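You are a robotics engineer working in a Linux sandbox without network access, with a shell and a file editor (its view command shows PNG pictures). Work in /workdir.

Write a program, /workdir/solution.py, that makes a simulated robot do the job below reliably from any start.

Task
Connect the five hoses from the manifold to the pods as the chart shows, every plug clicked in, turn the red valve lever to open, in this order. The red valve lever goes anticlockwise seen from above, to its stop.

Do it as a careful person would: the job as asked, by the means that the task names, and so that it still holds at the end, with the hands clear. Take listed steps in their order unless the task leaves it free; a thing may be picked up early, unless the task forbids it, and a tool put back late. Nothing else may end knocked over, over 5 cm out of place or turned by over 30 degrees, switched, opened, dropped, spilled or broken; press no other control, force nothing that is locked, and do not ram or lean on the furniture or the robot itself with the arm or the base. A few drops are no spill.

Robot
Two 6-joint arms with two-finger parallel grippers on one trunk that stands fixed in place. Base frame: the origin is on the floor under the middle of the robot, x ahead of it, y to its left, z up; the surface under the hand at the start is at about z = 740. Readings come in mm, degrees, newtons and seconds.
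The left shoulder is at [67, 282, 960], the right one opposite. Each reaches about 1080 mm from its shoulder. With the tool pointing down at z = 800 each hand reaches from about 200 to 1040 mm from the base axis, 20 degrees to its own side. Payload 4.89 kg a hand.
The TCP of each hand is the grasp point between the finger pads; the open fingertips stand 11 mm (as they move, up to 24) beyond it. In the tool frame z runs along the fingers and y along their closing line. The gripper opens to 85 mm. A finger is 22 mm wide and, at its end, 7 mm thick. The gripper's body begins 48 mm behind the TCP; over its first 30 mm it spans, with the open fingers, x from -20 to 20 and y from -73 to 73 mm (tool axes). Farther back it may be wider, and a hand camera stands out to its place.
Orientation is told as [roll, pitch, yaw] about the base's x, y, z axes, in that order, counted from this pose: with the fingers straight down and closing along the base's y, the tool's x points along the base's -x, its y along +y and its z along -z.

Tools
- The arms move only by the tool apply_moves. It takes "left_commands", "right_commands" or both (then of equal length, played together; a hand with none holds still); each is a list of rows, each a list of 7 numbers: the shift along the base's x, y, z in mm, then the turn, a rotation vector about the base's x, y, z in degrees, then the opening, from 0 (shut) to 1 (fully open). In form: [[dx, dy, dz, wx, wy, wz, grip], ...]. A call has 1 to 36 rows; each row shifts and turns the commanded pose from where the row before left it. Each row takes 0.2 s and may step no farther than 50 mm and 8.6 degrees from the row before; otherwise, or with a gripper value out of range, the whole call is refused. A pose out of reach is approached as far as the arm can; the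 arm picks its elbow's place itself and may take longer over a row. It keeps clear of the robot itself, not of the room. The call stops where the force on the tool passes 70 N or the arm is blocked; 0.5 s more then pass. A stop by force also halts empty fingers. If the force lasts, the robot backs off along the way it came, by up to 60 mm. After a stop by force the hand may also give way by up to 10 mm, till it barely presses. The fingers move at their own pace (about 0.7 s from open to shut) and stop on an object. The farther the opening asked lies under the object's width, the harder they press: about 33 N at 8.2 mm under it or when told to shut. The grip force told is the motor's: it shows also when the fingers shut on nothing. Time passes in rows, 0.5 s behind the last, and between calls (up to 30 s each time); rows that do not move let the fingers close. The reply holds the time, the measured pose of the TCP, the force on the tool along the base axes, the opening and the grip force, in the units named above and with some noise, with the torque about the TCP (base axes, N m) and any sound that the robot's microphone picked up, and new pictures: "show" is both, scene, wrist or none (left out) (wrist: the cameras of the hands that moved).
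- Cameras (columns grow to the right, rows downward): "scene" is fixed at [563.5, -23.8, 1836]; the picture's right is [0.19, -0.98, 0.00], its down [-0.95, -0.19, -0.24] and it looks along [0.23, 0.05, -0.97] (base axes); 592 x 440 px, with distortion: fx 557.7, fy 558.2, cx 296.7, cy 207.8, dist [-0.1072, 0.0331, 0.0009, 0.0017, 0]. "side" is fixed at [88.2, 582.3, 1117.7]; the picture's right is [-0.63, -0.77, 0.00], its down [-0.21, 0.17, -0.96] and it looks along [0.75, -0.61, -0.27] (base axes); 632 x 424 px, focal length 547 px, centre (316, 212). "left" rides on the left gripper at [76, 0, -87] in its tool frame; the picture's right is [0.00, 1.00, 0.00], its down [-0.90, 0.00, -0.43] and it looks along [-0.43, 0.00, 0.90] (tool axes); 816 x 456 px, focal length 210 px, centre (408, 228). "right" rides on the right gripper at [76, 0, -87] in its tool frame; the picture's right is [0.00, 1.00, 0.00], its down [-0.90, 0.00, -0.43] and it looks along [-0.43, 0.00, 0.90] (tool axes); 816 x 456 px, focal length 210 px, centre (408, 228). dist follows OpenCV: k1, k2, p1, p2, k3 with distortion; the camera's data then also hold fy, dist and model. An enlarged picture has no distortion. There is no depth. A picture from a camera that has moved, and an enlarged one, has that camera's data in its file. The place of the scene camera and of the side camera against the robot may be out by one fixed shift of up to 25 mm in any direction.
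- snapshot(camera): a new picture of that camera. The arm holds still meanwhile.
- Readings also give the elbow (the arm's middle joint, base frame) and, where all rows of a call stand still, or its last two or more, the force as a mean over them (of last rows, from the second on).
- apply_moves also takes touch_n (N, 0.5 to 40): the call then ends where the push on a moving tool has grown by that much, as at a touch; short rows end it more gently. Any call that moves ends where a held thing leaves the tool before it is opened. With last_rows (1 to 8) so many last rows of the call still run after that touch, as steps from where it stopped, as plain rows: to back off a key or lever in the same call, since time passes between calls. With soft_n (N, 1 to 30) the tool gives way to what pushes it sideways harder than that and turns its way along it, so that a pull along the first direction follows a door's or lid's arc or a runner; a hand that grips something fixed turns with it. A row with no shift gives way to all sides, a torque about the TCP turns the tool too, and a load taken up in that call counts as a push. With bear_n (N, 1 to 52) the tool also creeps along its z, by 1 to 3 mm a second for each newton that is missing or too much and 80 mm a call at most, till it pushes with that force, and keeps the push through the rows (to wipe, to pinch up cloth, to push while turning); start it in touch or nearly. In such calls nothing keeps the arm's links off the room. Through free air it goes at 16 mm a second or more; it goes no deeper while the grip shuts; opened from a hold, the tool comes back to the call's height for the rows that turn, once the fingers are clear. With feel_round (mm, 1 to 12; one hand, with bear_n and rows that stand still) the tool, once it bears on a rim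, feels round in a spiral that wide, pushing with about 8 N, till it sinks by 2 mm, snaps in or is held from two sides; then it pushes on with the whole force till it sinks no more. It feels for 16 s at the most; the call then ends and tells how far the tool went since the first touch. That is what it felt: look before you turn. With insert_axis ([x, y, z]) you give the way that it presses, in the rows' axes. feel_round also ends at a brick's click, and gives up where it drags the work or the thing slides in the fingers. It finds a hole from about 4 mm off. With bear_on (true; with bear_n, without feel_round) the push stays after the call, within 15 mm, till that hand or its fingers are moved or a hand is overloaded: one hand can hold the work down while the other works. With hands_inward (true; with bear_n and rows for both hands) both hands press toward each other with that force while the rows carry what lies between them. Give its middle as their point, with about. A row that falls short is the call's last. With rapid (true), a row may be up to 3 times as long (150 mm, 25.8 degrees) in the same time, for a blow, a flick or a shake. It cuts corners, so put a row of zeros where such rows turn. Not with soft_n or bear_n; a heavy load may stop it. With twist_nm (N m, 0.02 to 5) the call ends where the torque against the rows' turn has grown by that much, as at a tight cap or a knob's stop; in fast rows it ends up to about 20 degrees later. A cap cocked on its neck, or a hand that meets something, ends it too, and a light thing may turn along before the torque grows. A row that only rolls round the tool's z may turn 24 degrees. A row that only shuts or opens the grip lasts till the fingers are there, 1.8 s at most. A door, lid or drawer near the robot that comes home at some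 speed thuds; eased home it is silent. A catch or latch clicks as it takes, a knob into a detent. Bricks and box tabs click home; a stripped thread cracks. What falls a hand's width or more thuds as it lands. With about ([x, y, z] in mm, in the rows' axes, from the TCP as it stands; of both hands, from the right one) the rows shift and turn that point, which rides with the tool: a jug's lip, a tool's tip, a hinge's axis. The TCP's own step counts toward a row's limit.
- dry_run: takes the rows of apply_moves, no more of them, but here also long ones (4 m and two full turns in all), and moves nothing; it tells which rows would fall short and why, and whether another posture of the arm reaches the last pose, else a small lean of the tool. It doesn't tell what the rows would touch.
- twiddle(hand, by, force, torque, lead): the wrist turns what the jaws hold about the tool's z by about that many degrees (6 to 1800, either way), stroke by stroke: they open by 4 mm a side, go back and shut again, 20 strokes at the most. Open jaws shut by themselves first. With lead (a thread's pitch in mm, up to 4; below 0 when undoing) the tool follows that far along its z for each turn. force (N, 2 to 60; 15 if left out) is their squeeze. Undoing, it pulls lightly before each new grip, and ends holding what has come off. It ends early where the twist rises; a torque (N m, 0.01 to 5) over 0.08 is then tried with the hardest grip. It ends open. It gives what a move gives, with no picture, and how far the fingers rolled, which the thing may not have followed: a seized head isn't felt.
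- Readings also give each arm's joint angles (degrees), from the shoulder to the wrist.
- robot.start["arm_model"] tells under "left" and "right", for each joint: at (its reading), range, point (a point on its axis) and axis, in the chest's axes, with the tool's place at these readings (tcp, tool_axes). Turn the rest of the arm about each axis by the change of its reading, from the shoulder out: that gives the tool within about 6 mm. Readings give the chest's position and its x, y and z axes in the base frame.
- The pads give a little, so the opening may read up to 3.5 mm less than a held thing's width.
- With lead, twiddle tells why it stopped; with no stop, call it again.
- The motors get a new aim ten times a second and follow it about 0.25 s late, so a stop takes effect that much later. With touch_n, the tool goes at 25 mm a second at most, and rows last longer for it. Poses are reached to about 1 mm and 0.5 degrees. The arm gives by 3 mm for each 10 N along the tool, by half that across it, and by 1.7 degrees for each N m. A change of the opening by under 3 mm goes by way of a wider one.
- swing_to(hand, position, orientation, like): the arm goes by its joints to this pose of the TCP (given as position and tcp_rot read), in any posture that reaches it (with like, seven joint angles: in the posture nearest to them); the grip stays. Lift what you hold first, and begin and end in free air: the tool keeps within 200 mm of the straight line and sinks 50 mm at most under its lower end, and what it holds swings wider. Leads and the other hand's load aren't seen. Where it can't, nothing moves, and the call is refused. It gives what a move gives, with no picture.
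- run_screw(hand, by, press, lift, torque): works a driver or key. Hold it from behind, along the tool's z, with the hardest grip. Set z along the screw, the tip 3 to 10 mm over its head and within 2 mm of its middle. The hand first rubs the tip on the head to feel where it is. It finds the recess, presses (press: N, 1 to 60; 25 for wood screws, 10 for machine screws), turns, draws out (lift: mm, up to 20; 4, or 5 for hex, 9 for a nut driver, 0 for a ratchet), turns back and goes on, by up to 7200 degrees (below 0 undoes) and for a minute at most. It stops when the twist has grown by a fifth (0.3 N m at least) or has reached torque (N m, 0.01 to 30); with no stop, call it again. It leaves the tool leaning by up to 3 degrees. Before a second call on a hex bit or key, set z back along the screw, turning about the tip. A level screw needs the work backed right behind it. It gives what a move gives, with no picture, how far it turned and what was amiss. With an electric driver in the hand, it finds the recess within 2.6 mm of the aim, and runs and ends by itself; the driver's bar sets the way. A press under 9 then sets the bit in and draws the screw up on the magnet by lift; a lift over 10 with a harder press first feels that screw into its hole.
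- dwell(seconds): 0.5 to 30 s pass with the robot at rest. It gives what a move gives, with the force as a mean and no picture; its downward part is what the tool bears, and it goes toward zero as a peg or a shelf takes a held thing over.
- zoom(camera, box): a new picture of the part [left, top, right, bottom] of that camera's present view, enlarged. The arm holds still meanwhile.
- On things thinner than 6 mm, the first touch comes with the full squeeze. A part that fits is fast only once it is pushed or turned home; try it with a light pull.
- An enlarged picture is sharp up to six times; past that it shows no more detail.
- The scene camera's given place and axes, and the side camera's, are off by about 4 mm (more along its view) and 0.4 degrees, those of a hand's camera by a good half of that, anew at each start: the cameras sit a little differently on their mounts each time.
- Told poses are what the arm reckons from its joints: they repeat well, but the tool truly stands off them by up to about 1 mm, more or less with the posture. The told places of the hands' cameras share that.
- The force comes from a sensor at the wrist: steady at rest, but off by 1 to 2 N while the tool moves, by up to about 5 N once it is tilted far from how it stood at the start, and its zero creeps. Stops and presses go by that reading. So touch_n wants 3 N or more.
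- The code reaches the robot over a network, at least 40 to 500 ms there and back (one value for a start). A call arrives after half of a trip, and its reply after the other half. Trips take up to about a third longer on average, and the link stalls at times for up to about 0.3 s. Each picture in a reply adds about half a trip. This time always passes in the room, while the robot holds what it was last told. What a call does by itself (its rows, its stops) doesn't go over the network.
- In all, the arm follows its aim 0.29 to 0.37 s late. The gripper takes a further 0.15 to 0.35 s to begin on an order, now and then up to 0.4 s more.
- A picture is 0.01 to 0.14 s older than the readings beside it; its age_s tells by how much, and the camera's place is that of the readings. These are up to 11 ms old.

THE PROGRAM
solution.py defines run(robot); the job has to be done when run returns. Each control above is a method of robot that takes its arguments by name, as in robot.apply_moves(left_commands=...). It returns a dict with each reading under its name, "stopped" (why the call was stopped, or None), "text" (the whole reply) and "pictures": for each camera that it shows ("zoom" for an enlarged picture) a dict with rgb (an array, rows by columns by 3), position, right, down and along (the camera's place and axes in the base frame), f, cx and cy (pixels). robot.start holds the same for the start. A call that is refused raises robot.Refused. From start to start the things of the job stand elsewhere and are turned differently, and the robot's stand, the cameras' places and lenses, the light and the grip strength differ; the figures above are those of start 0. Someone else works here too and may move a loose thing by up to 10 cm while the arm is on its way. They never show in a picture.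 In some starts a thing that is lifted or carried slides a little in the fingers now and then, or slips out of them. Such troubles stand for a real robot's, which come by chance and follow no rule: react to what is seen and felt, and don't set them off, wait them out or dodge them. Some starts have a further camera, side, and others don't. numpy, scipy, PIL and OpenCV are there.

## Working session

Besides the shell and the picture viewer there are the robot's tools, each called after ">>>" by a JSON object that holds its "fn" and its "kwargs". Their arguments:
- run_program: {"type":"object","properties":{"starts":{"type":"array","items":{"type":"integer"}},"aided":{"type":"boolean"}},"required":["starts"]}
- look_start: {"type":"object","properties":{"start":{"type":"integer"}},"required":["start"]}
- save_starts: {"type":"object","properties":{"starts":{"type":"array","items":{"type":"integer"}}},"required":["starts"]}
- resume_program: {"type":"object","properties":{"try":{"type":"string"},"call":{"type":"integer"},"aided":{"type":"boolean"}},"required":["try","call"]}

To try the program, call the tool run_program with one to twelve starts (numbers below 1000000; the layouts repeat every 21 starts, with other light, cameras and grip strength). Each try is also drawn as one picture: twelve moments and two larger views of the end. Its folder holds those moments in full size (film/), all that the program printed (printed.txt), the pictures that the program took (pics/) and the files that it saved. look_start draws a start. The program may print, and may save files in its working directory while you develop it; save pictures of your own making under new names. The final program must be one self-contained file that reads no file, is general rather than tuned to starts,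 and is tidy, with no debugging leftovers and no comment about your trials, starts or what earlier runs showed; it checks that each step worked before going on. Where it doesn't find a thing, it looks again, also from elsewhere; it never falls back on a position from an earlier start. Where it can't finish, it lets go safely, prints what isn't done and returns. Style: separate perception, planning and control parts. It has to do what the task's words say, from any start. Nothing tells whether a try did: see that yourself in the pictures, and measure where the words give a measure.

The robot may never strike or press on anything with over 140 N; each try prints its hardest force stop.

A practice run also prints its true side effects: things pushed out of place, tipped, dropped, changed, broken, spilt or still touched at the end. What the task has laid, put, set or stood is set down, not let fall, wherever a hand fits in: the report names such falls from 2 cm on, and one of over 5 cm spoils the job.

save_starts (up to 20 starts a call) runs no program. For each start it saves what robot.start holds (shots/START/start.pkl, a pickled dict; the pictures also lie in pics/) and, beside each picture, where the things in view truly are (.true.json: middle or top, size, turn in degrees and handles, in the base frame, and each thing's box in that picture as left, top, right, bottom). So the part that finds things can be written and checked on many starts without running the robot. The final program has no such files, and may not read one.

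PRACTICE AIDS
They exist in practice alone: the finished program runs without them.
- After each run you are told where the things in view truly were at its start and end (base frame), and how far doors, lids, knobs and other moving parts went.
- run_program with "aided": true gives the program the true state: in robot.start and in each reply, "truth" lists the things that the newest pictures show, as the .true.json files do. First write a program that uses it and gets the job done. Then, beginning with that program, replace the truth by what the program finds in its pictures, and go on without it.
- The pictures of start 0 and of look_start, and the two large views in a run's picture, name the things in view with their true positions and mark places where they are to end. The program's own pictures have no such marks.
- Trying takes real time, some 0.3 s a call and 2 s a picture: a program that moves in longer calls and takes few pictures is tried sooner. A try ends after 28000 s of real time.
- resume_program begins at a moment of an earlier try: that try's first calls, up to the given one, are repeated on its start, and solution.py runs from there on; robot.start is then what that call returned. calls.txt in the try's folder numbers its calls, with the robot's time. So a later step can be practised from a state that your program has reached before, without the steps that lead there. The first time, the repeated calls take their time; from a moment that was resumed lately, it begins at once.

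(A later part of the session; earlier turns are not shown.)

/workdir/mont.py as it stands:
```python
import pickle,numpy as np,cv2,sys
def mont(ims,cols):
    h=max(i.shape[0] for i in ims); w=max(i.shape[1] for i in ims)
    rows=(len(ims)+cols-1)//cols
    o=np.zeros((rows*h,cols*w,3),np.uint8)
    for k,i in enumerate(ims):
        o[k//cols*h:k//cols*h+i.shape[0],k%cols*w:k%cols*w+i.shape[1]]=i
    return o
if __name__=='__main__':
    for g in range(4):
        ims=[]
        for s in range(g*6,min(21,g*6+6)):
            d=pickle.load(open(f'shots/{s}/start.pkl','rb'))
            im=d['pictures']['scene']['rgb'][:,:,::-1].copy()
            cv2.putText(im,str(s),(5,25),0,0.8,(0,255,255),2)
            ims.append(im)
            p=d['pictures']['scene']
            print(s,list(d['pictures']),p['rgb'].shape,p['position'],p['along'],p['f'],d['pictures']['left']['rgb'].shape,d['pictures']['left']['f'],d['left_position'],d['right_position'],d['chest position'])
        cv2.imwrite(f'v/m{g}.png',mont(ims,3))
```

```bash
cd /workdir; for s in 38 56 77; do echo "--- $s"; awk '/== both_/{n=0} {b[n++]=$0} /TROUBLE what=a plug does not click/{for(i=0;i<n;i++)print b[i]; exit}' runs/030_start$s/log.txt | grep -v "'right_commands.*|\|zoom" | sed -e "s/ apply {'[a-z]*_commands': \([0-9]*\)/ {\1/" -e 's/, /,/g' -e 's/ ([a-z]* hand): the force on the tool changed by as much as was asked; the commanded pose is now the measured one//' -e 's/ t[0-9.]* / /; s/\] \[[^]]*\] F/] F/' | cut -c1-150 | head -$([ $s = 38 ] && echo 34 || echo 20); done
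```

```text
--- 38
  == both_yellow
  # measure_held support=0.71 hold=[19.   0.5 46.7]^[-0.59 -0.   -0.8 ]
  # aim collar=[900.69  51.41 786.7 ] socket=[899.75  51.79 787.68]
133 {3} L [900.5,64.1,839.5] F[0.2,1.1,3.3] w14.0/42.7 
134 {5,'touch_n': 5} L [900.2,63.7,830.9] F[0.1,1.0,3.8] w14.5/43.2 stopped in row 5 (left hand): the force on the tool changed by as much as was aske
  # enter depth=5.64
  # measure_held support=0.64 hold=[18.5  0.4 48.5]^[-0.6 -0.  -0.8]
  # aim collar=[728.77 127.91 783.46] socket=[730.2  126.1  785.23]
136 {3} R [714.8,128.2,838.6] F[-2.0,-0.9,-0.6] w14.5/42.6 
137 {5,'touch_n': 5} R [714.9,128.1,831.4] F[-1.6,-0.7,0.1] w14.5/43.0 stopped in row 5 (right hand): the force on the tool changed by as much as was 
  # enter depth=3.82
138 {16,'touch_n': 21} L [900.4,64.0,821.0] F[0.9,-0.2,6.1] w14.0/42.7 heard: snap ; stopped in row 11 (left hand): the force on the tool changed by a
  # push clicked=True depth=15.47
139 {8,'touch_n': 7} L [900.4,63.5,821.5] F[-0.5,2.5,0.4] w14.0/43.0 stopped in row 6 (left hand): the force on the tool changed by as much as was ask
  # pull depth=15.12
140 {16,'touch_n': 21} R [715.2,128.4,831.3] F[-1.3,-0.8,0.5] w14.5/42.9 stopped in row 7 (right hand): the force on the tool changed by as much as wa
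  # push clicked=False depth=3.89
141 {16,'touch_n': 30} R [715.1,128.5,831.1] F[-0.3,-0.9,1.1] w14.5/42.8 stopped in row 8 (right hand): the force on the tool changed by as much as wa
  # push clicked=False depth=3.94
142 {16,'touch_n': 38} R [715.9,129.0,830.8] F[-0.7,-0.2,1.4] w14.5/42.3 stopped in row 9 (right hand): the force on the tool changed by as much as wa
  # push clicked=False depth=4.24
  # TROUBLE what=a plug does not click in
--- 56
  == both_green
  # measure_held support=0.61 hold=[19.7  1.5 46.5]^[-0.59 -0.01 -0.81]
  # aim collar=[901.    97.82 782.38] socket=[898.75  99.78 783.81]
93 {3} L [900.3,110.0,836.1] F[0.5,-0.7,1.4] w16.7/22.7 
94 {5,'touch_n': 5} L [900.1,110.0,829.6] F[0.4,-0.7,2.8] w16.7/22.8 stopped in row 5 (left hand): the force on the tool changed by as much as was ask
  # enter depth=3.55
  # measure_held support=0.61 hold=[17.7 -2.4 45.6]^[-0.57 -0.   -0.82]
  # aim collar=[726.64  97.67 783.68] socket=[729.47  98.   784.98]
96 {3} R [715.4,99.9,835.8] F[1.3,-0.3,0.5] w14.4/23.1 
97 {5,'touch_n': 5} R [716.4,100.1,826.4] F[3.7,-0.2,4.0] w14.4/22.8 
  # enter depth=6.14
98 {16,'touch_n': 21} L [900.8,108.9,828.4] F[0.4,-1.1,2.3] w16.7/22.6 stopped in row 8 (left hand): the force on the tool changed by as much as was a
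  # push clicked=False depth=4.69
99 {16,'touch_n': 30} L [900.6,108.1,812.1] F[0.0,-2.7,4.1] w16.7/22.7 stopped in row 13 (left hand): the force on the tool changed by as much as was 
  # push clicked=False depth=20.92
100 {8,'touch_n': 7} L [900.1,109.9,822.6] F[0.0,0.0,0.7] w16.3/23.1 
  # pull depth=10.49
101 {16,'touch_n': 38} L [900.4,109.5,810.9] F[-1.1,-0.5,3.9] w16.3/23.0 stopped in row 11 (left hand): the force on the tool changed by as much as wa
  # push clicked=False depth=22.12
102 {8,'touch_n': 7} L [900.2,109.6,822.4] F[0.7,-0.3,0.9] w16.3/22.6 
--- 77
  == both_green
  # measure_held support=0.66 hold=[19.2 -1.  45.8]^[-0.58  0.03 -0.81]
  # aim collar=[899.33  97.68 781.87] socket=[897.75 100.3  783.41]
113 {3} L [899.4,108.8,834.6] F[2.6,-1.6,0.3] w16.5/40.8 
114 {5,'touch_n': 5} L [899.5,108.8,828.6] F[2.5,-1.7,1.8] w16.5/40.8 stopped in row 5 (left hand): the force on the tool changed by as much as was as
  # enter depth=3.28
  # measure_held support=0.64 hold=[19.4  0.8 44.4]^[-0.56 -0.   -0.83]
  # aim collar=[727.04  99.87 783.25] socket=[728.3  100.22 783.81]
116 {3} R [717.9,99.5,834.0] F[-0.1,1.0,0.8] w14.3/40.9 
117 {5,'touch_n': 5} R [718.5,99.6,826.1] F[0.1,0.5,1.4] w14.3/40.4 stopped in row 5 (right hand): the force on the tool changed by as much as was ask
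  # enter depth=5.31
118 {16,'touch_n': 21} L [899.8,109.0,828.5] F[1.5,-1.1,2.6] w16.5/40.4 stopped in row 7 (left hand): the force on the tool changed by as much as was 
  # push clicked=False depth=3.30
119 {16,'touch_n': 30} L [900.4,108.6,828.3] F[2.4,-2.5,3.3] w16.5/41.2 stopped in row 8 (left hand): the force on the tool changed by as much as was 
  # push clicked=False depth=3.52
120 {16,'touch_n': 38} L [898.8,104.5,815.1] F[3.0,-8.0,-7.2] w14.9/41.1 stopped in row 10 (left hand): the force on the tool changed by as much as wa
  # push clicked=False depth=16.64
121 {8,'touch_n': 7} L [899.1,109.0,832.5] F[1.8,-1.6,-0.1] w14.9/40.3 
  # pull depth=-0.62
  # TROUBLE what=a plug does not click in
```

```bash
cd /workdir && wc -l src/*.py && cat src/p8_job.py
```

```text
   48 src/dbg.py
  100 src/p1_geometry.py
  194 src/p2_vision.py
  208 src/p3_parts.py
  280 src/p4_scene.py
  189 src/p5_arm.py
  317 src/p6_plan.py
  111 src/p7_control.py
  527 src/p8_job.py
 1974 total

# ======================================================================================
# Control: looking round
# ======================================================================================


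def visit(rig, hand, target, azimuth, lean, distance):
    """Takes the hand's camera to a viewpoint; tells whether that could be done."""
    pose, openings = viewpoint(rig.camera(hand), target, azimuth, lean, distance), rig.openings()
    if min(rig.room.clearance({**rig.poses(), hand: pose}, openings, [hand]),
           rig.room.hose_clearance(hand, pose, openings[hand])) < 8:
        return False
    try:
        rig.travel({hand: pose})
    except NoWay:
        return False
    return True


def tour(rig, hand, target, ways, zoom):
    """Yields a picture of the target from each viewpoint (azimuth, lean, distance) that can be reached."""
    for way in ways:
        if visit(rig, hand, target, *way):
            yield rig.look(hand, target, zoom)


def park(rig, hand):
    """Takes a hand out of the other's way."""
    if length(rig.pose(hand).p - parking(hand).p) > 20:
        try:
            rig.travel({hand: parking(hand)})
        except Trouble:
            rig.swing_free(hand, parking(hand).p)


def survey(rig):
    """Finds the manifold, the pods and the lever."""
    for hand, x, y in (("left", 770, 0), ("right", 770, -130), ("left", 770, 130), ("right", 840, 0)):
        park(rig, OTHER[hand])
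        for view in tour(rig, hand, np.array([x, y, TABLE_Z]), [(180, 20, 436)], 1.8):
            manifold = find_manifold(view)
            sockets = manifold and find_sockets(view, manifold)
            grip = manifold and find_lever(view, manifold)
            if sockets and grip:
                return lay_out(*sockets, grip)
    raise Trouble("the manifold, the pods or the lever cannot be found")


def study_chart(rig, site):
    """Finds and reads the chart; returns its box, its lines and its labels."""
    for hand, y, lean, distance in (("left", 0, 48, 380), ("left", 120, 52, 460), ("right", -120, 52, 460),
                                    ("right", 0, 60, 420)):
        park(rig, OTHER[hand])
        for view in tour(rig, hand, site.manifold([80, y, 90]), [(180, lean, distance)], 1.7):
            sheet = find_chart(view, site.manifold)
            content = sheet and read_chart(view, *sheet)
            if content:
                return chart_box(*sheet), *content
    raise Trouble("the chart cannot be read")


def calibrate(rig, site, hand):
    """Measures the sockets, and how the hand's camera sits on its mount, from several sides.

    Returns the pictures, the one from the front first.
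    """
    side, views = SIDE[hand], []
    ways = [(-68, 0, 180, 48, 270), (-50, 0, 180, 8, 380), (-55, -70, -125, 25, 210), (-18, 100, 80, 30, 210),
            (-45, 10, 150, 4, 280), (-55, 0, 180, 25, 300), (-20, 40, 100, 20, 300)]
    park(rig, OTHER[hand])
    for x, out, azimuth, lean, distance in ways:
        target = site.sockets[hand].mean(0) + (x, side * out, 0)
        views += tour(rig, hand, target, [(side * azimuth, lean, distance)], 1.8)
        if len(views) < 4:
            continue
        for reach in (9, 3):
            sighted = [(v, i, sight_collar(v, place, reach)) for v in views for i, place in enumerate(site.sockets[hand])]
            sighted = [(v, i, v.project(place)) for v, i, place in sighted if place is not None]
            rig.correction[hand], site.sockets[hand], spread = adjust_bundle(sighted, site.sockets[hand], 0.05)
            for v in views:
                v.pose = v.told @ rig.correction[hand]
        counts = np.bincount([i for _, i, _ in sighted], minlength=len(site.sockets[hand]))
        debug("calibrate", counts=counts, spread=spread, fix=rig.correction[hand], turn=turn_vector(rig.correction[hand].R), sockets=site.sockets[hand].T)
        if counts.min() >= 2 and spread < 0.3:
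            return views
    raise Trouble(f"the {hand} hand cannot make out all the sockets")


def get_to_know(rig):
    """Returns the site and the links that the chart asks for."""
    site = survey(rig)
    rig.room.solids = site.boxes()
    chart, lines, numerals, letters = study_chart(rig, site)
    rig.room.solids.append(chart)
    rough = site.sockets["left"]
    front, *_ = calibrate(rig, site, "left")
    site.sockets["right"] = site.sockets["left"]
    calibrate(rig, site, "right")
    site.shift(flat(np.mean(site.sockets["left"] - rough, 0)))
    rig.room.solids = site.boxes() + [chart]
    on_ports, on_pods = read_labels(front, site.manifold, site.sockets["left"][:5], site.pods)
    ports, pods = match_labels(numerals, on_ports), match_labels(letters, on_pods)
    return site, [Link(colour, int(ports[i]), 5 + int(pods[j])) for colour, (i, j) in lines.items()]


# ======================================================================================
# Control: connecting a hose
# ======================================================================================


class HoseJob:
    """One hand picks the hose up, each takes a plug as it hangs, and both plug in together."""

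    def __init__(self, rig, site, link):
        self.rig, self.site, self.link, self.colour = rig, site, link, link.colour
        self.side = None    # the side of the table where the hose was picked up
        self.giver = None   # the hand that has the hose by its tube
        self.shunned = []   # places where the tube could not be taken
        self.ends = {}
        self.holds = {}     # for each hand that holds a plug, its pose in the tool frame
        self.doubtful = []  # hands whose plug has shifted in the fingers
        self.seated = []    # hands whose plug has clicked in
        self.misses = 0     # tries in a row that did not get a plug
        self.twist_limit = 45

    def survey_hose(self, place):
        """Looks at a place from above and from both sides; returns the hose if it lies there."""
        rig, hand = self.rig, self.site.nearer_hand(place)
        if length(flat(rig.pose(OTHER[hand]).p - place)) < 450:
            park(rig, OTHER[hand])
        tables, lean = [], max(0, length(flat(place)) - 880) / 6
        distance = 400 if abs(place[1] - self.site.manifold.p[1]) < 200 else 340
        for aside, more in ((0, 0), (90, 20), (-90, 20), (0, 35)):
            if len(tables) < 3 and visit(rig, hand, place + aside * Y, 180, lean + more, distance):
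                tables.append(TableMap(rig.look(hand, place, 1.8), place, rig.room.solids, (250, 250)))
        return find_hose(tables, self.colour) if len(tables) > 1 else None

    def locate(self):
        """Finds the hose where it lies."""
        rig, site = self.rig, self.site
        for x, out in ((760, 340), (900, 400), (780, 60), (660, 300), (1020, 420)):
            for hand in sorted(HANDS, key=lambda hand: hand != self.side):
                place = site.beside(hand, x, out)
                if abs(rig.pose(OTHER[hand]).p[1] - place[1]) < 450:
                    park(rig, OTHER[hand])
                for view in tour(rig, hand, place, [(180, max(0, x - 780) / 6, 410)], 1.8):
                    table = TableMap(view, place, rig.room.solids)
                    mask = table.hose(self.colour)
                    hose = mask is not None and self.survey_hose(table.plan.oblong(mask)[0])
                    if hose:
                        return hose
        raise Trouble("the hose cannot be found")

    def pinch(self):
        """Takes the lying hose by its tube, near the bend. Returns the hose as it lay."""
        rig, hose = self.rig, self.locate()
        hand = self.side = self.site.nearer_hand(hose.bend)
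        grip = next(tube_grips(hose, rig.room, hand, self.shunned), None)
        if grip is None:
            raise Trouble("no hand fits in where the hose lies")
        pose, opening = grip
        debug("pick", pose=pose, bend=hose.bend, ends=hose.ends, opening=opening)
        place, rig.grip[hand] = pose(FINGERTIP * Z), opening
        rig.travel({hand: pose.shifted(45 * Z)})
        self.shunned.append(place)
        if not still_lies(rig.look(hand, place, 2), self.colour, hose, place):
            raise Trouble("the hose is no longer where it was seen")
        rig.move({hand: pose.shifted(18 * Z)})
        rig.shift(hand, -23 * Z, 7, touch_n=4)
        if rig.pose(hand).p[2] < pose.p[2] + 3:
            rig.shift(hand, 1.5 * Z, 1)
            rig.open_to(hand, 0)
            if 4 < rig.width(hand) < 8:
                self.giver, self.shunned = hand, []
                return hose
            rig.open_to(hand, opening)
        rig.glide({hand: pose.shifted(60 * Z)})
        raise Trouble("the fingers did not get the tube")

    def spot_plugs(self, hand, near, facing):
        """Finds the free plugs of the hose that the other hand holds."""
        rig = self.rig
        rig.grip[hand] = PLUG_OPENING
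        rig.room.hanging = [tube(near - 20 * Z, near + 170 * Z, radius=50)]
        plugs = [rig.pose(holder) @ hold for holder, hold in self.holds.items()]
        ways = [(facing + SIDE[hand] * aside, lean, distance) for lean, distance in ((64, 260), (52, 320))
                for aside in (0, -25, 25, -50, 50)]
        for index, view in enumerate(itertools.islice(tour(rig, hand, near, ways, 2), 5)):
            for guess in find_plugs(view, self.colour, near):
                sight = guess(25 * Z) - view.pose.p
                if len(plugs) < 2 and all(angle_between(sight, plug(25 * Z) - view.pose.p) > 4 for plug in plugs):
                    plug = measure_plug(rig.look(hand, guess(25 * Z), min(length(sight) / 50, 6)), self.colour, guess)
                    if plug and length(plug.p - near) < 200 and self.site.is_aloft(plug):
                        plugs += [plug] if all(length(plug(25 * Z) - other(25 * Z)) > 25 for other in plugs) else []
            if len(plugs) == 2 or (len(plugs) > len(self.holds) and index > 0):
                inside = (plugs[0].p + plugs[1].p) / 2 if len(plugs) == 2 else rig.pose(OTHER[hand])(GRIP_POINT)
                debug("spot_plugs", near=near, plugs=plugs)
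                return [marked(plug, flat(plug.p - inside)) for plug in plugs[len(self.holds):]]
        raise Trouble("no hanging plug can be seen")

    def check_hold(self, hand, view=None):
        """Measures anew how a plug sits in the fingers, and tells whether it sits well."""
        rig, guess, hold = self.rig, self.holds[hand], None
        if 11 < rig.width(hand) < 17.5:
            view = view or rig.look(hand, rig.pose(hand)(guess(27 * Z)), 4.6)
            hold = measure_held_plug(view, rig.pose(hand), guess)
        if hold:
            self.holds[hand] = marked(hold, guess.R[:, 0])
        if hold and hold_is_sound(hold):
            return True
        self.doubtful.append(hand)
        return False

    def swivel(self, taker, plugs, aside):
        """Turns the hanging hose where that makes a plug easier to take. Returns the plugs as they then hang."""
        rig, holder = self.rig, OTHER[taker]
        pose, rig.room.hanging = rig.pose(holder), []
        motions = swivels(rig.room, pose, taker, plugs, self.ends[taker], aside)
        motion = motions[rig.travel_to_any({holder: motion @ pose} for motion in motions)]
        plugs = [motion @ plug for plug in plugs]
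        rig.room.hanging = [tube(plug.p, plug(70 * Z), plug(70 * Z) + 60 * Z) for plug in plugs]
        return plugs

    def close_in(self, hand, plugs, aside):
        """Brings the open fingers round one of the plugs. Returns its pose in the tool frame."""
        rig = self.rig
        grasps = [grasp[1:] for grasp in plug_grasps(rig.room, rig.poses(), hand, plugs, self.ends[hand], aside)]
        plug, azimuth = grasps[rig.travel_to_any({hand: backed_off(grasping(*grasp), STANDOFF)} for grasp in grasps)]
        debug("close_in", azimuth=azimuth, twist=wrap(azimuth - azimuth_of(plug.R[:, 0]) - self.ends[hand].azimuth + self.ends[hand].outward))
        sightings = []
        for _ in range(6):
            seen = measure_plug(rig.look(hand, plug(25 * Z), 4.6), self.colour, plug)
            if seen is None:
                raise Trouble("a plug was lost from view")
            sightings.append(seen)
            moved, plug = length(seen(25 * Z) - plug(25 * Z)), marked(middle_of_swing(sightings), plug.R[:, 0])
            standoff, grasp = (backed_off(grasping(plug, azimuth), distance) for distance in (STANDOFF, 0))
            stops = [{**rig.poses(), hand: pose} for pose in (rig.pose(hand), standoff, grasp)]
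            if not way_is_free(rig.room, stops, rig.openings(), [hand], (-8, -np.inf)):
                raise Trouble("a plug hangs out of reach")
            if moved < 3:
                break
            if length(standoff.p - rig.pose(hand).p) > 8:
                rig.move({hand: standoff})
        rig.move({hand: grasp})
        return rig.pose(hand).inverse() @ plug

    def take_plug(self, hand, plugs):
        """Takes one of the plugs by its sleeve; after a miss, from farther round, past a bulge of the hose."""
        rig, aside = self.rig, (0, 55, 90)[self.misses % 3]
        plugs = self.swivel(hand, plugs, aside)
        self.misses += 1
        self.holds[hand] = self.close_in(hand, plugs, aside)
        rig.open_to(hand, 0)
        if not self.check_hold(hand):
            self.let_go(hand)
            raise Trouble("a plug did not sit well in the fingers")
        self.misses, self.twist_limit, rig.room.hanging = 0, max(self.twist_limit, aside + 20), []

    def let_go(self, hand, opening=PLUG_OPENING):
        self.holds.pop(hand, None)
        self.doubtful = [other for other in self.doubtful if other != hand]
        self.giver = None if hand == self.giver else self.giver
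        self.rig.open_to(hand, opening)
        self.rig.glide({hand: backed_off(self.rig.pose(hand), 70)})

    def lift(self):
        """Picks the hose up and holds it so that its plugs hang down in front of the other hand."""
        rig, hose = self.rig, self.pinch()
        giver, pick = self.giver, rig.pose(self.giver)
        self.ends = share_out(self.site, rig.room, self.link, giver)
        for stop in raising(self.site, rig.room, rig.poses(), giver, hose):
            rig.move({giver: stop})
        offers = offerings(self.site, rig.room, giver, pick, hose, self.ends[OTHER[giver]])
        rig.travel_to_any({giver: pose} for pose in offers)
        stash("picked_" + self.colour, self)

    def take_first_plug(self):
        rig, taker = self.rig, OTHER[self.giver]
        near = rig.pose(self.giver)(FINGERTIP * Z) - (HOSE_LENGTH / 2 + 20) * Z
        self.take_plug(taker, self.spot_plugs(taker, near, SIDE[taker] * 110))
        self.let_go(self.giver)

    def take_second_plug(self):
        rig, holder = self.rig, *self.holds
        self.check_hold(holder)
        hold = self.holds[holder]
        rig.travel_to_any(presentings(self.site, rig.room, self.side, holder, hold, self.ends))
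        tool, taker = rig.pose(holder), OTHER[holder]
        guess, end = dangling(tool @ hold), self.ends[taker]
        plug, = self.spot_plugs(taker, guess(18 * Z), azimuth_of(guess.R[:, 0]) + end.azimuth - end.outward)
        self.holds[holder] = marked(hold, -plug.R[:, 0] @ tool.R)
        if angle_between(plug.R[:, 0], guess.R[:, 0]) < 40:
            self.take_plug(taker, [plug])

    def aim(self, hand):
        """Lines a plug up just over its socket."""
        rig, end = self.rig, self.ends[hand]
        view = rig.look(hand, end.socket + 23 * Z, 3.5)
        if not self.check_hold(hand, view):
            raise Trouble("a plug has shifted in the fingers")
        collar = sight_collar(view, end.socket, 4, 3.0)
        debug("aim", collar=collar, socket=end.socket)
        mouth = end.socket if collar is None else end.socket + flat(collar - end.socket)
        rig.move({hand: holding(self.holds[hand], mouth + 3 * Z, end.azimuth)})

    def depth(self, hand):
        """How far the pin is in its socket."""
        return self.ends[hand].socket[2] - (self.rig.pose(hand) @ self.holds[hand]).p[2]

    def enter(self, hand):
        """Puts the pin into the socket's mouth, feeling for it if need be."""
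        rig = self.rig
        for _ in range(3):
            self.aim(hand)
            rig.shift(hand, -11 * Z, 5, touch_n=5)
            if self.depth(hand) < 2.5:
                rig.play({hand: np.zeros((3, 6))}, bear_n=10, feel_round=4, insert_axis=[0, 0, -1])
            debug("enter", depth=self.depth(hand))
            if self.depth(hand) >= 2.5:
                return
            rig.shift(hand, (self.depth(hand) + HOVER) * Z, 3)
        self.doubtful.append(hand)
        raise Trouble("a pin does not find its socket")

    def push_home(self, hand):
        """Pushes the plug in till it clicks, and tries it with a light pull."""
        rig = self.rig
        for force in (21, 30, 38):
            rig.shift(hand, -(16 + force) * Z, 16, touch_n=force)
            clicked, depth = "heard" in rig.reading, self.depth(hand)
            debug("push", clicked=clicked, depth=depth)
            if clicked or depth > PIN_LENGTH - 1.5:
                resisted = rig.shift(hand, 12 * Z, 8, touch_n=7)
                debug("pull", depth=self.depth(hand))
                if resisted and self.depth(hand) > depth - 1.5:
                    self.seated.append(hand)
                    return
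        self.doubtful.append(hand)
        raise Trouble("a plug does not click in")

    def withdraw(self):
        """Lets go of both plugs and leaves the way the hands came."""
        rig = self.rig
        rig.grip.update(dict.fromkeys(HANDS, 24.0))
        rig.play({hand: np.zeros((2, 6)) for hand in HANDS})
        self.holds = {}
        rig.glide({hand: rig.pose(hand).shifted(45 * heading(self.ends[hand].azimuth) + 50 * Z) for hand in HANDS}, 0.7)
        rig.glide({hand: backed_off(rig.pose(hand), 130) for hand in HANDS})
        rig.room.arches.append(arch(*(end.socket for end in self.ends.values())))

    def retreat(self, stops):
        """Takes both hands back up, so high that a loose plug hangs clear of the other hoses."""
        rig = self.rig
        for stop in stops[::-1]:
            if any(rig.pose(hand).p[2] < stop[hand].p[2] - 5 and length(rig.pose(hand).p - stop[hand].p) < 150
                   for hand in HANDS):
                rig.glide(stop)
        for rise in (130, 70):
            goals = {hand: rig.pose(hand).shifted(rise * Z) for hand in HANDS}
            if rig.room.clearance(goals, rig.openings()) > 0:
                rig.glide(goals)
                return

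    def plug_in(self):
        """Carries both plugs to their sockets and pushes them home."""
        stash("both_" + self.colour, self)
        rig = self.rig
        stops = [dict(zip(HANDS, stop)) for stop in zip(*(self.ends[h].approach(self.holds[h]) for h in HANDS))]
        try:
            for stop in carrying_route(rig.room, rig.poses(), stops[0], rig.openings()) + stops[1:]:
                rig.move(stop)
            for step, hand in itertools.product((self.enter, self.push_home), HANDS):
                step(hand)
        except Trouble:
            if self.seated:
                self.withdraw()
            else:
                self.retreat(stops)
            raise
        self.withdraw()
        stash("done_" + self.colour, self)

    def free_empty_hands(self):
        for hand in HANDS:
            if self.rig.width(hand) < (11 if hand in self.holds else 3) and self.rig.grip[hand] == 0:
                self.let_go(hand)
        if not self.holds and not self.giver:
            self.rig.room.hanging = []

    def advance(self):
        """Does the step that follows from what the hands hold."""
        self.free_empty_hands()
        twists = {hand: abs(self.ends[hand].twist(hold)) for hand, hold in self.holds.items()}
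        debug("step", twists=twists, doubtful=self.doubtful, giver=self.giver)
        if len(self.holds) == 2 and self.doubtful:
            self.let_go(self.doubtful[0])
        elif len(self.holds) == 2 and max(twists.values()) > self.twist_limit:
            self.twist_limit += 15
            self.let_go(max(twists, key=twists.get))
        elif len(self.holds) == 2:
            self.plug_in()
        elif self.holds:
            self.take_second_plug()
        elif self.giver:
            self.take_first_plug()
        else:
            self.lift()

    def put_down(self):
        """Lays the hose on a free part of the table, plugs first, and takes the hands away."""
        rig = self.rig
        self.free_empty_hands()
        hand, *others = [hand for hand in HANDS if hand == self.giver or hand in self.holds] or [None]
        if hand is None:
            return
        for other in others:
            self.let_go(other)
        rig.room.hanging = []
        park(rig, OTHER[hand])
        ways = list(layings(self.site, rig.room, hand, rig.pose(hand), self.side))
        for stop in ways[rig.travel_to_any({hand: way[0]} for way in ways)][1:]:
            rig.move({hand: stop})
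        rig.shift(hand, -LAYING_HEIGHT * Z, 12, touch_n=3)
        self.let_go(hand, FULL_OPENING)

    def connect(self):
        """Works till both plugs are in, starting afresh where a step keeps failing. Tells whether they are."""
        failed = []
        while len(failed) < 70 and sum(failed) < 24:
            try:
                if failed[-3:] == [True] * 3:
                    failed.append(False)
                    self.put_down()
                self.advance()
                failed.append(False)
            except Trouble as trouble:
                failed.append(True)
                print(f"{self.colour} hose: {trouble}")
                debug("TROUBLE", what=str(trouble))
                stash("trouble_" + self.colour, self)
            if self.seated:
                return len(self.seated) == 2
        self.put_down()
        return False


# ======================================================================================
# Control: the valve, and the whole job
# ======================================================================================


def confirm_links(rig, site, links):
    """Those of the links whose plugs are both seen in their sockets, from one side or another."""
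    unseen = {(link.colour, index) for link in links for index in (link.port, link.inlet)}
    for hand in HANDS[::-1]:
        park(rig, OTHER[hand])
        sockets = site.sockets[hand]
        ways = [(SIDE[hand] * azimuth, lean, 380) for azimuth, lean in ((170, 47), (150, 42), (115, 42), (185, 55))]
        for view in tour(rig, hand, sockets.mean(0) - 20 * X, ways, 2.2):
            unseen = {(colour, index) for colour, index in unseen if not plug_stands(view, colour, sockets[index])}
            debug("confirm", unseen=unseen)
            if not unseen:
                return links
    return [link for link in links if link.colour not in dict(unseen)]


def lever_angle(rig, site, hand):
    """How far the lever stands anticlockwise from where it was found."""
    ways = [(SIDE[hand] * azimuth, lean, 320) for azimuth, lean in ((150, 15), (110, 20), (180, 30))]
    for view in tour(rig, hand, site.lever.p, ways, 2):
        grip = find_lever(view, site.manifold)
        debug("lever", grip=grip and site.lever.inverse()(grip[0]))
        if grip:
            return azimuth_of(site.lever.inverse()(grip[0]))
    raise Trouble("the lever cannot be seen")


def push_lever(rig, site, hand, angle, force):
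    """Pushes the lever on from that angle with the shut fingertips; tells whether it met a stop."""
    way = [lever_pose(site.lever, step, SIDE[hand] * 110) for step in np.arange(angle - 27, VALVE_TRAVEL + 15, 4.0)]
    rig.grip[hand] = 0.0
    rig.travel({hand: way[0].shifted(45 * Z)})
    stopped = False
    if not rig.shift(hand, -45 * Z, 9, touch_n=8):
        shifts = np.diff([pose.p for pose in way], axis=0)
        stopped = any(rig.play({hand: np.c_[part, np.zeros_like(part)]}, touch_n=force)
                      for part in np.array_split(shifts, len(shifts) // 3))
    rig.glide({hand: rig.pose(hand).shifted(10 * site.lever.R[:, 0] + 100 * Z)})
    return stopped


def open_valve(rig, site):
    """Turns the lever to its stop, and looks whether it stays there."""
    hand, angle = site.nearer_hand(site.lever.p), 0
    park(rig, OTHER[hand])
    for force in (15, 22, 30):
        stopped = push_lever(rig, site, hand, angle, force)
        angle = lever_angle(rig, site, hand)
        debug("valve", stopped=stopped, angle=angle)
        if stopped and angle > VALVE_TRAVEL - 8:
            return
    raise Trouble("the lever does not go to its stop")


def work(rig, undone):
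    """Does the job, striking each finished part from the list."""
    site, links = get_to_know(rig)
    stash("known", rig, site, links)
    connected = [link for link in working_order(links) if HoseJob(rig, site, link).connect()]
    stash("valve", rig, site, links)
    for link in confirm_links(rig, site, connected):
        undone.remove(f"{link.colour} hose")
    if len(undone) > 1:
        raise Trouble("the valve stays shut while a hose is missing")
    open_valve(rig, site)
    undone.remove("valve")


def run(robot):
    rig, undone = Rig(robot), [f"{colour} hose" for colour in COLOURS] + ["valve"]
    for step, argument in ((work, undone), (park, "right"), (park, "left")):
        try:
            step(rig, argument)
        except Trouble as trouble:
            print(f"Stopped: {trouble}.")
    print(f"Not done: {', '.join(undone)}." if undone else "All five hoses are connected and the valve is open.")
```

```bash
cd /workdir; cat cl.sh lg.sh dev.py
```

```text
#!/bin/bash
# cl.sh RUN FROMCALL NLINES [width] : compact log without vision detail
sed -n "/^$2 /,\$p" /workdir/runs/$1/log.txt | grep -v 'search_plugs\|measure_plug\|== trouble' | sed -e "s/ apply {'[a-z]*_commands': \([0-9]*\)/ {\1/" -e "s/, 'right_commands': [0-9]*//" -e "s/zoom {'camera': '\([a-z]\).*/z\1/" -e 's/, /,/g' -e 's/: the force on the tool changed by.*/ touch/' -e 's/ F\[[^]]*\]\( w[0-9.]*\)\/[0-9.]*/\1/g' | head -$3 | cut -c1-${4:-170}
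#!/bin/bash
# lg.sh RUNNO FROM_PATTERN [N]  : compact log
sed -n "/$2/,\$p" /workdir/runs/$1*/log.txt | sed -e "s/ apply {'[a-z]*_commands': \([0-9]*\)/ {\1/" -e "s/, 'right_commands': [0-9]*//" -e "s/zoom {'camera': '\([a-z]\).*/zoom \1/" -e 's/, /,/g' -e 's/the force on the tool changed by as much as was asked.*/touch/' | head -${3:-400} | cut -c1-${4:-200}
import glob,pickle,sys
for f in sorted(glob.glob('/workdir/src/p*.py')): exec(compile(open(f).read(),f,'exec'))
from mont import mont
np.set_printoptions(precision=2,suppress=True,linewidth=160)
def LP(path):
    d=pickle.load(open(path,'rb')); return list(d['rep']['pictures'].values())[0],d
def LV(path): return View(LP(path)[0])
def tool(rep,h): return Pose(rep[h+'_position'],Rotation.from_euler('xyz',rep[h+'_tcp_rot'],degrees=True).as_matrix()@TOOL_DOWN)
def overlay(view,pose,outline,k=2,pad=25):
    pts=np.concatenate([a for a,b in outline(pose.inverse()(view.pose.p))]); px=view.project(pose(pts))
    lo=np.clip(px.min(0)-pad,0,view.size-20).astype(int);hi=np.clip(px.max(0)+pad,lo+10,view.size).astype(int)
    if k>20: k=k/max(hi-lo)
    im=cv2.resize(view.rgb[lo[1]:hi[1],lo[0]:hi[0],::-1].astype(np.uint8),None,fx=k,fy=k,interpolation=cv2.INTER_CUBIC)
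    for q in (px-lo+.5)*k-.5: cv2.circle(im,(int(q[0]*16),int(q[1]*16)),20,(255,0,255),-1,cv2.LINE_AA,4)
    return im
VERB=[True]
def fmt(v):
    if isinstance(v,Pose): return '%s^%s'%(np.round(v.p,1),np.round(v.R[:,2],2))
    if isinstance(v,(float,np.floating)): return '%.2f'%v
    if isinstance(v,np.ndarray): return str(np.round(v,2))
    if isinstance(v,(list,tuple)): return '['+', '.join(fmt(x) for x in v)+']'
    if isinstance(v,dict): return '{'+', '.join(f'{k}:{fmt(x)}' for k,x in v.items())+'}'
    return str(v)
def debug(tag,**kw):
    if VERB[0]: print('  #',tag,' '.join(f'{k}={fmt(v)}' for k,v in kw.items()))
def RV(run,n,corr=None):
    d=pickle.load(open(f'/workdir/runs/{run}/v%03d.pkl'%n,'rb')); p=d['pic']; p['rgb']=cv2.imdecode(p['rgb'],1)
    v=View(p,corr[d['cam']] if corr else None); v.truth=d['truth']; v.cam=d['cam']; return v
def VN(run): return sorted(int(f.split('/v')[-1][:-4]) for f in glob.glob(f'/workdir/runs/{run}/v*.pkl'))
def bgr(v,t=None,k=1):
    im=np.ascontiguousarray((v.rgb if isinstance(v,View) else v)[:,:,::-1]).clip(0,255).astype(np.uint8)
    if k!=1: im=cv2.resize(im,None,fx=k,fy=k,interpolation=cv2.INTER_AREA)
    if t is not None: cv2.putText(im,str(t),(4,16),0,.55,(0,255,255),1)
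    return im
def save(ims,cols): cv2.imwrite('/workdir/v/s.png',mont(ims,cols))
def thaw(o):
    if isinstance(o,tuple):
        x=object.__new__(globals()[o[1]]); vars(x).update(thaw(o[2])); return x
    if isinstance(o,dict): return {k:thaw(v) for k,v in o.items()}
    if isinstance(o,list): return [thaw(v) for v in o]
    return o
def ST(run,name): return thaw(pickle.load(open(sorted(glob.glob(f'/workdir/runs/{run}/s*{name}*.pkl'))[0],'rb')))
def stash(*a): pass
def P(p,e): return Pose(p,Rotation.from_euler('xyz',e,degrees=True).as_matrix()@TOOL_DOWN)
def poses_at(run,n):
    import re
    out={}
    for l in open(glob.glob(f'/workdir/runs/{run}*/log.txt')[0]):
        m=re.match(r'(\d+) t',l)
        if m and int(m.group(1))<=n:
            for h,p,e in re.findall(r' ([LR]) (\[.*?\]) (\[.*?\])',l): out['left' if h=='L' else 'right']=P(eval(p),eval(e))
    return out
NAMES=['f']*24+['body']*4+['cam']*2+['sh','elbI','elb','kneeO','knee','wrist']+['up']*5+['e']+['fore']*6+['k','w']
def worst(room,p,op=14):
    a,b=(room.arms[h].spheres(p[h],op) for h in HANDS)
    if a is None or b is None: return 'unreach',a is None,b is None
    G=length(a[:,None,:3]-b[:,:3])-a[:,None,3]-b[:,3]; i,j=np.unravel_index(G.argmin(),G.shape); return round(G.min()),NAMES[i],NAMES[j]
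```

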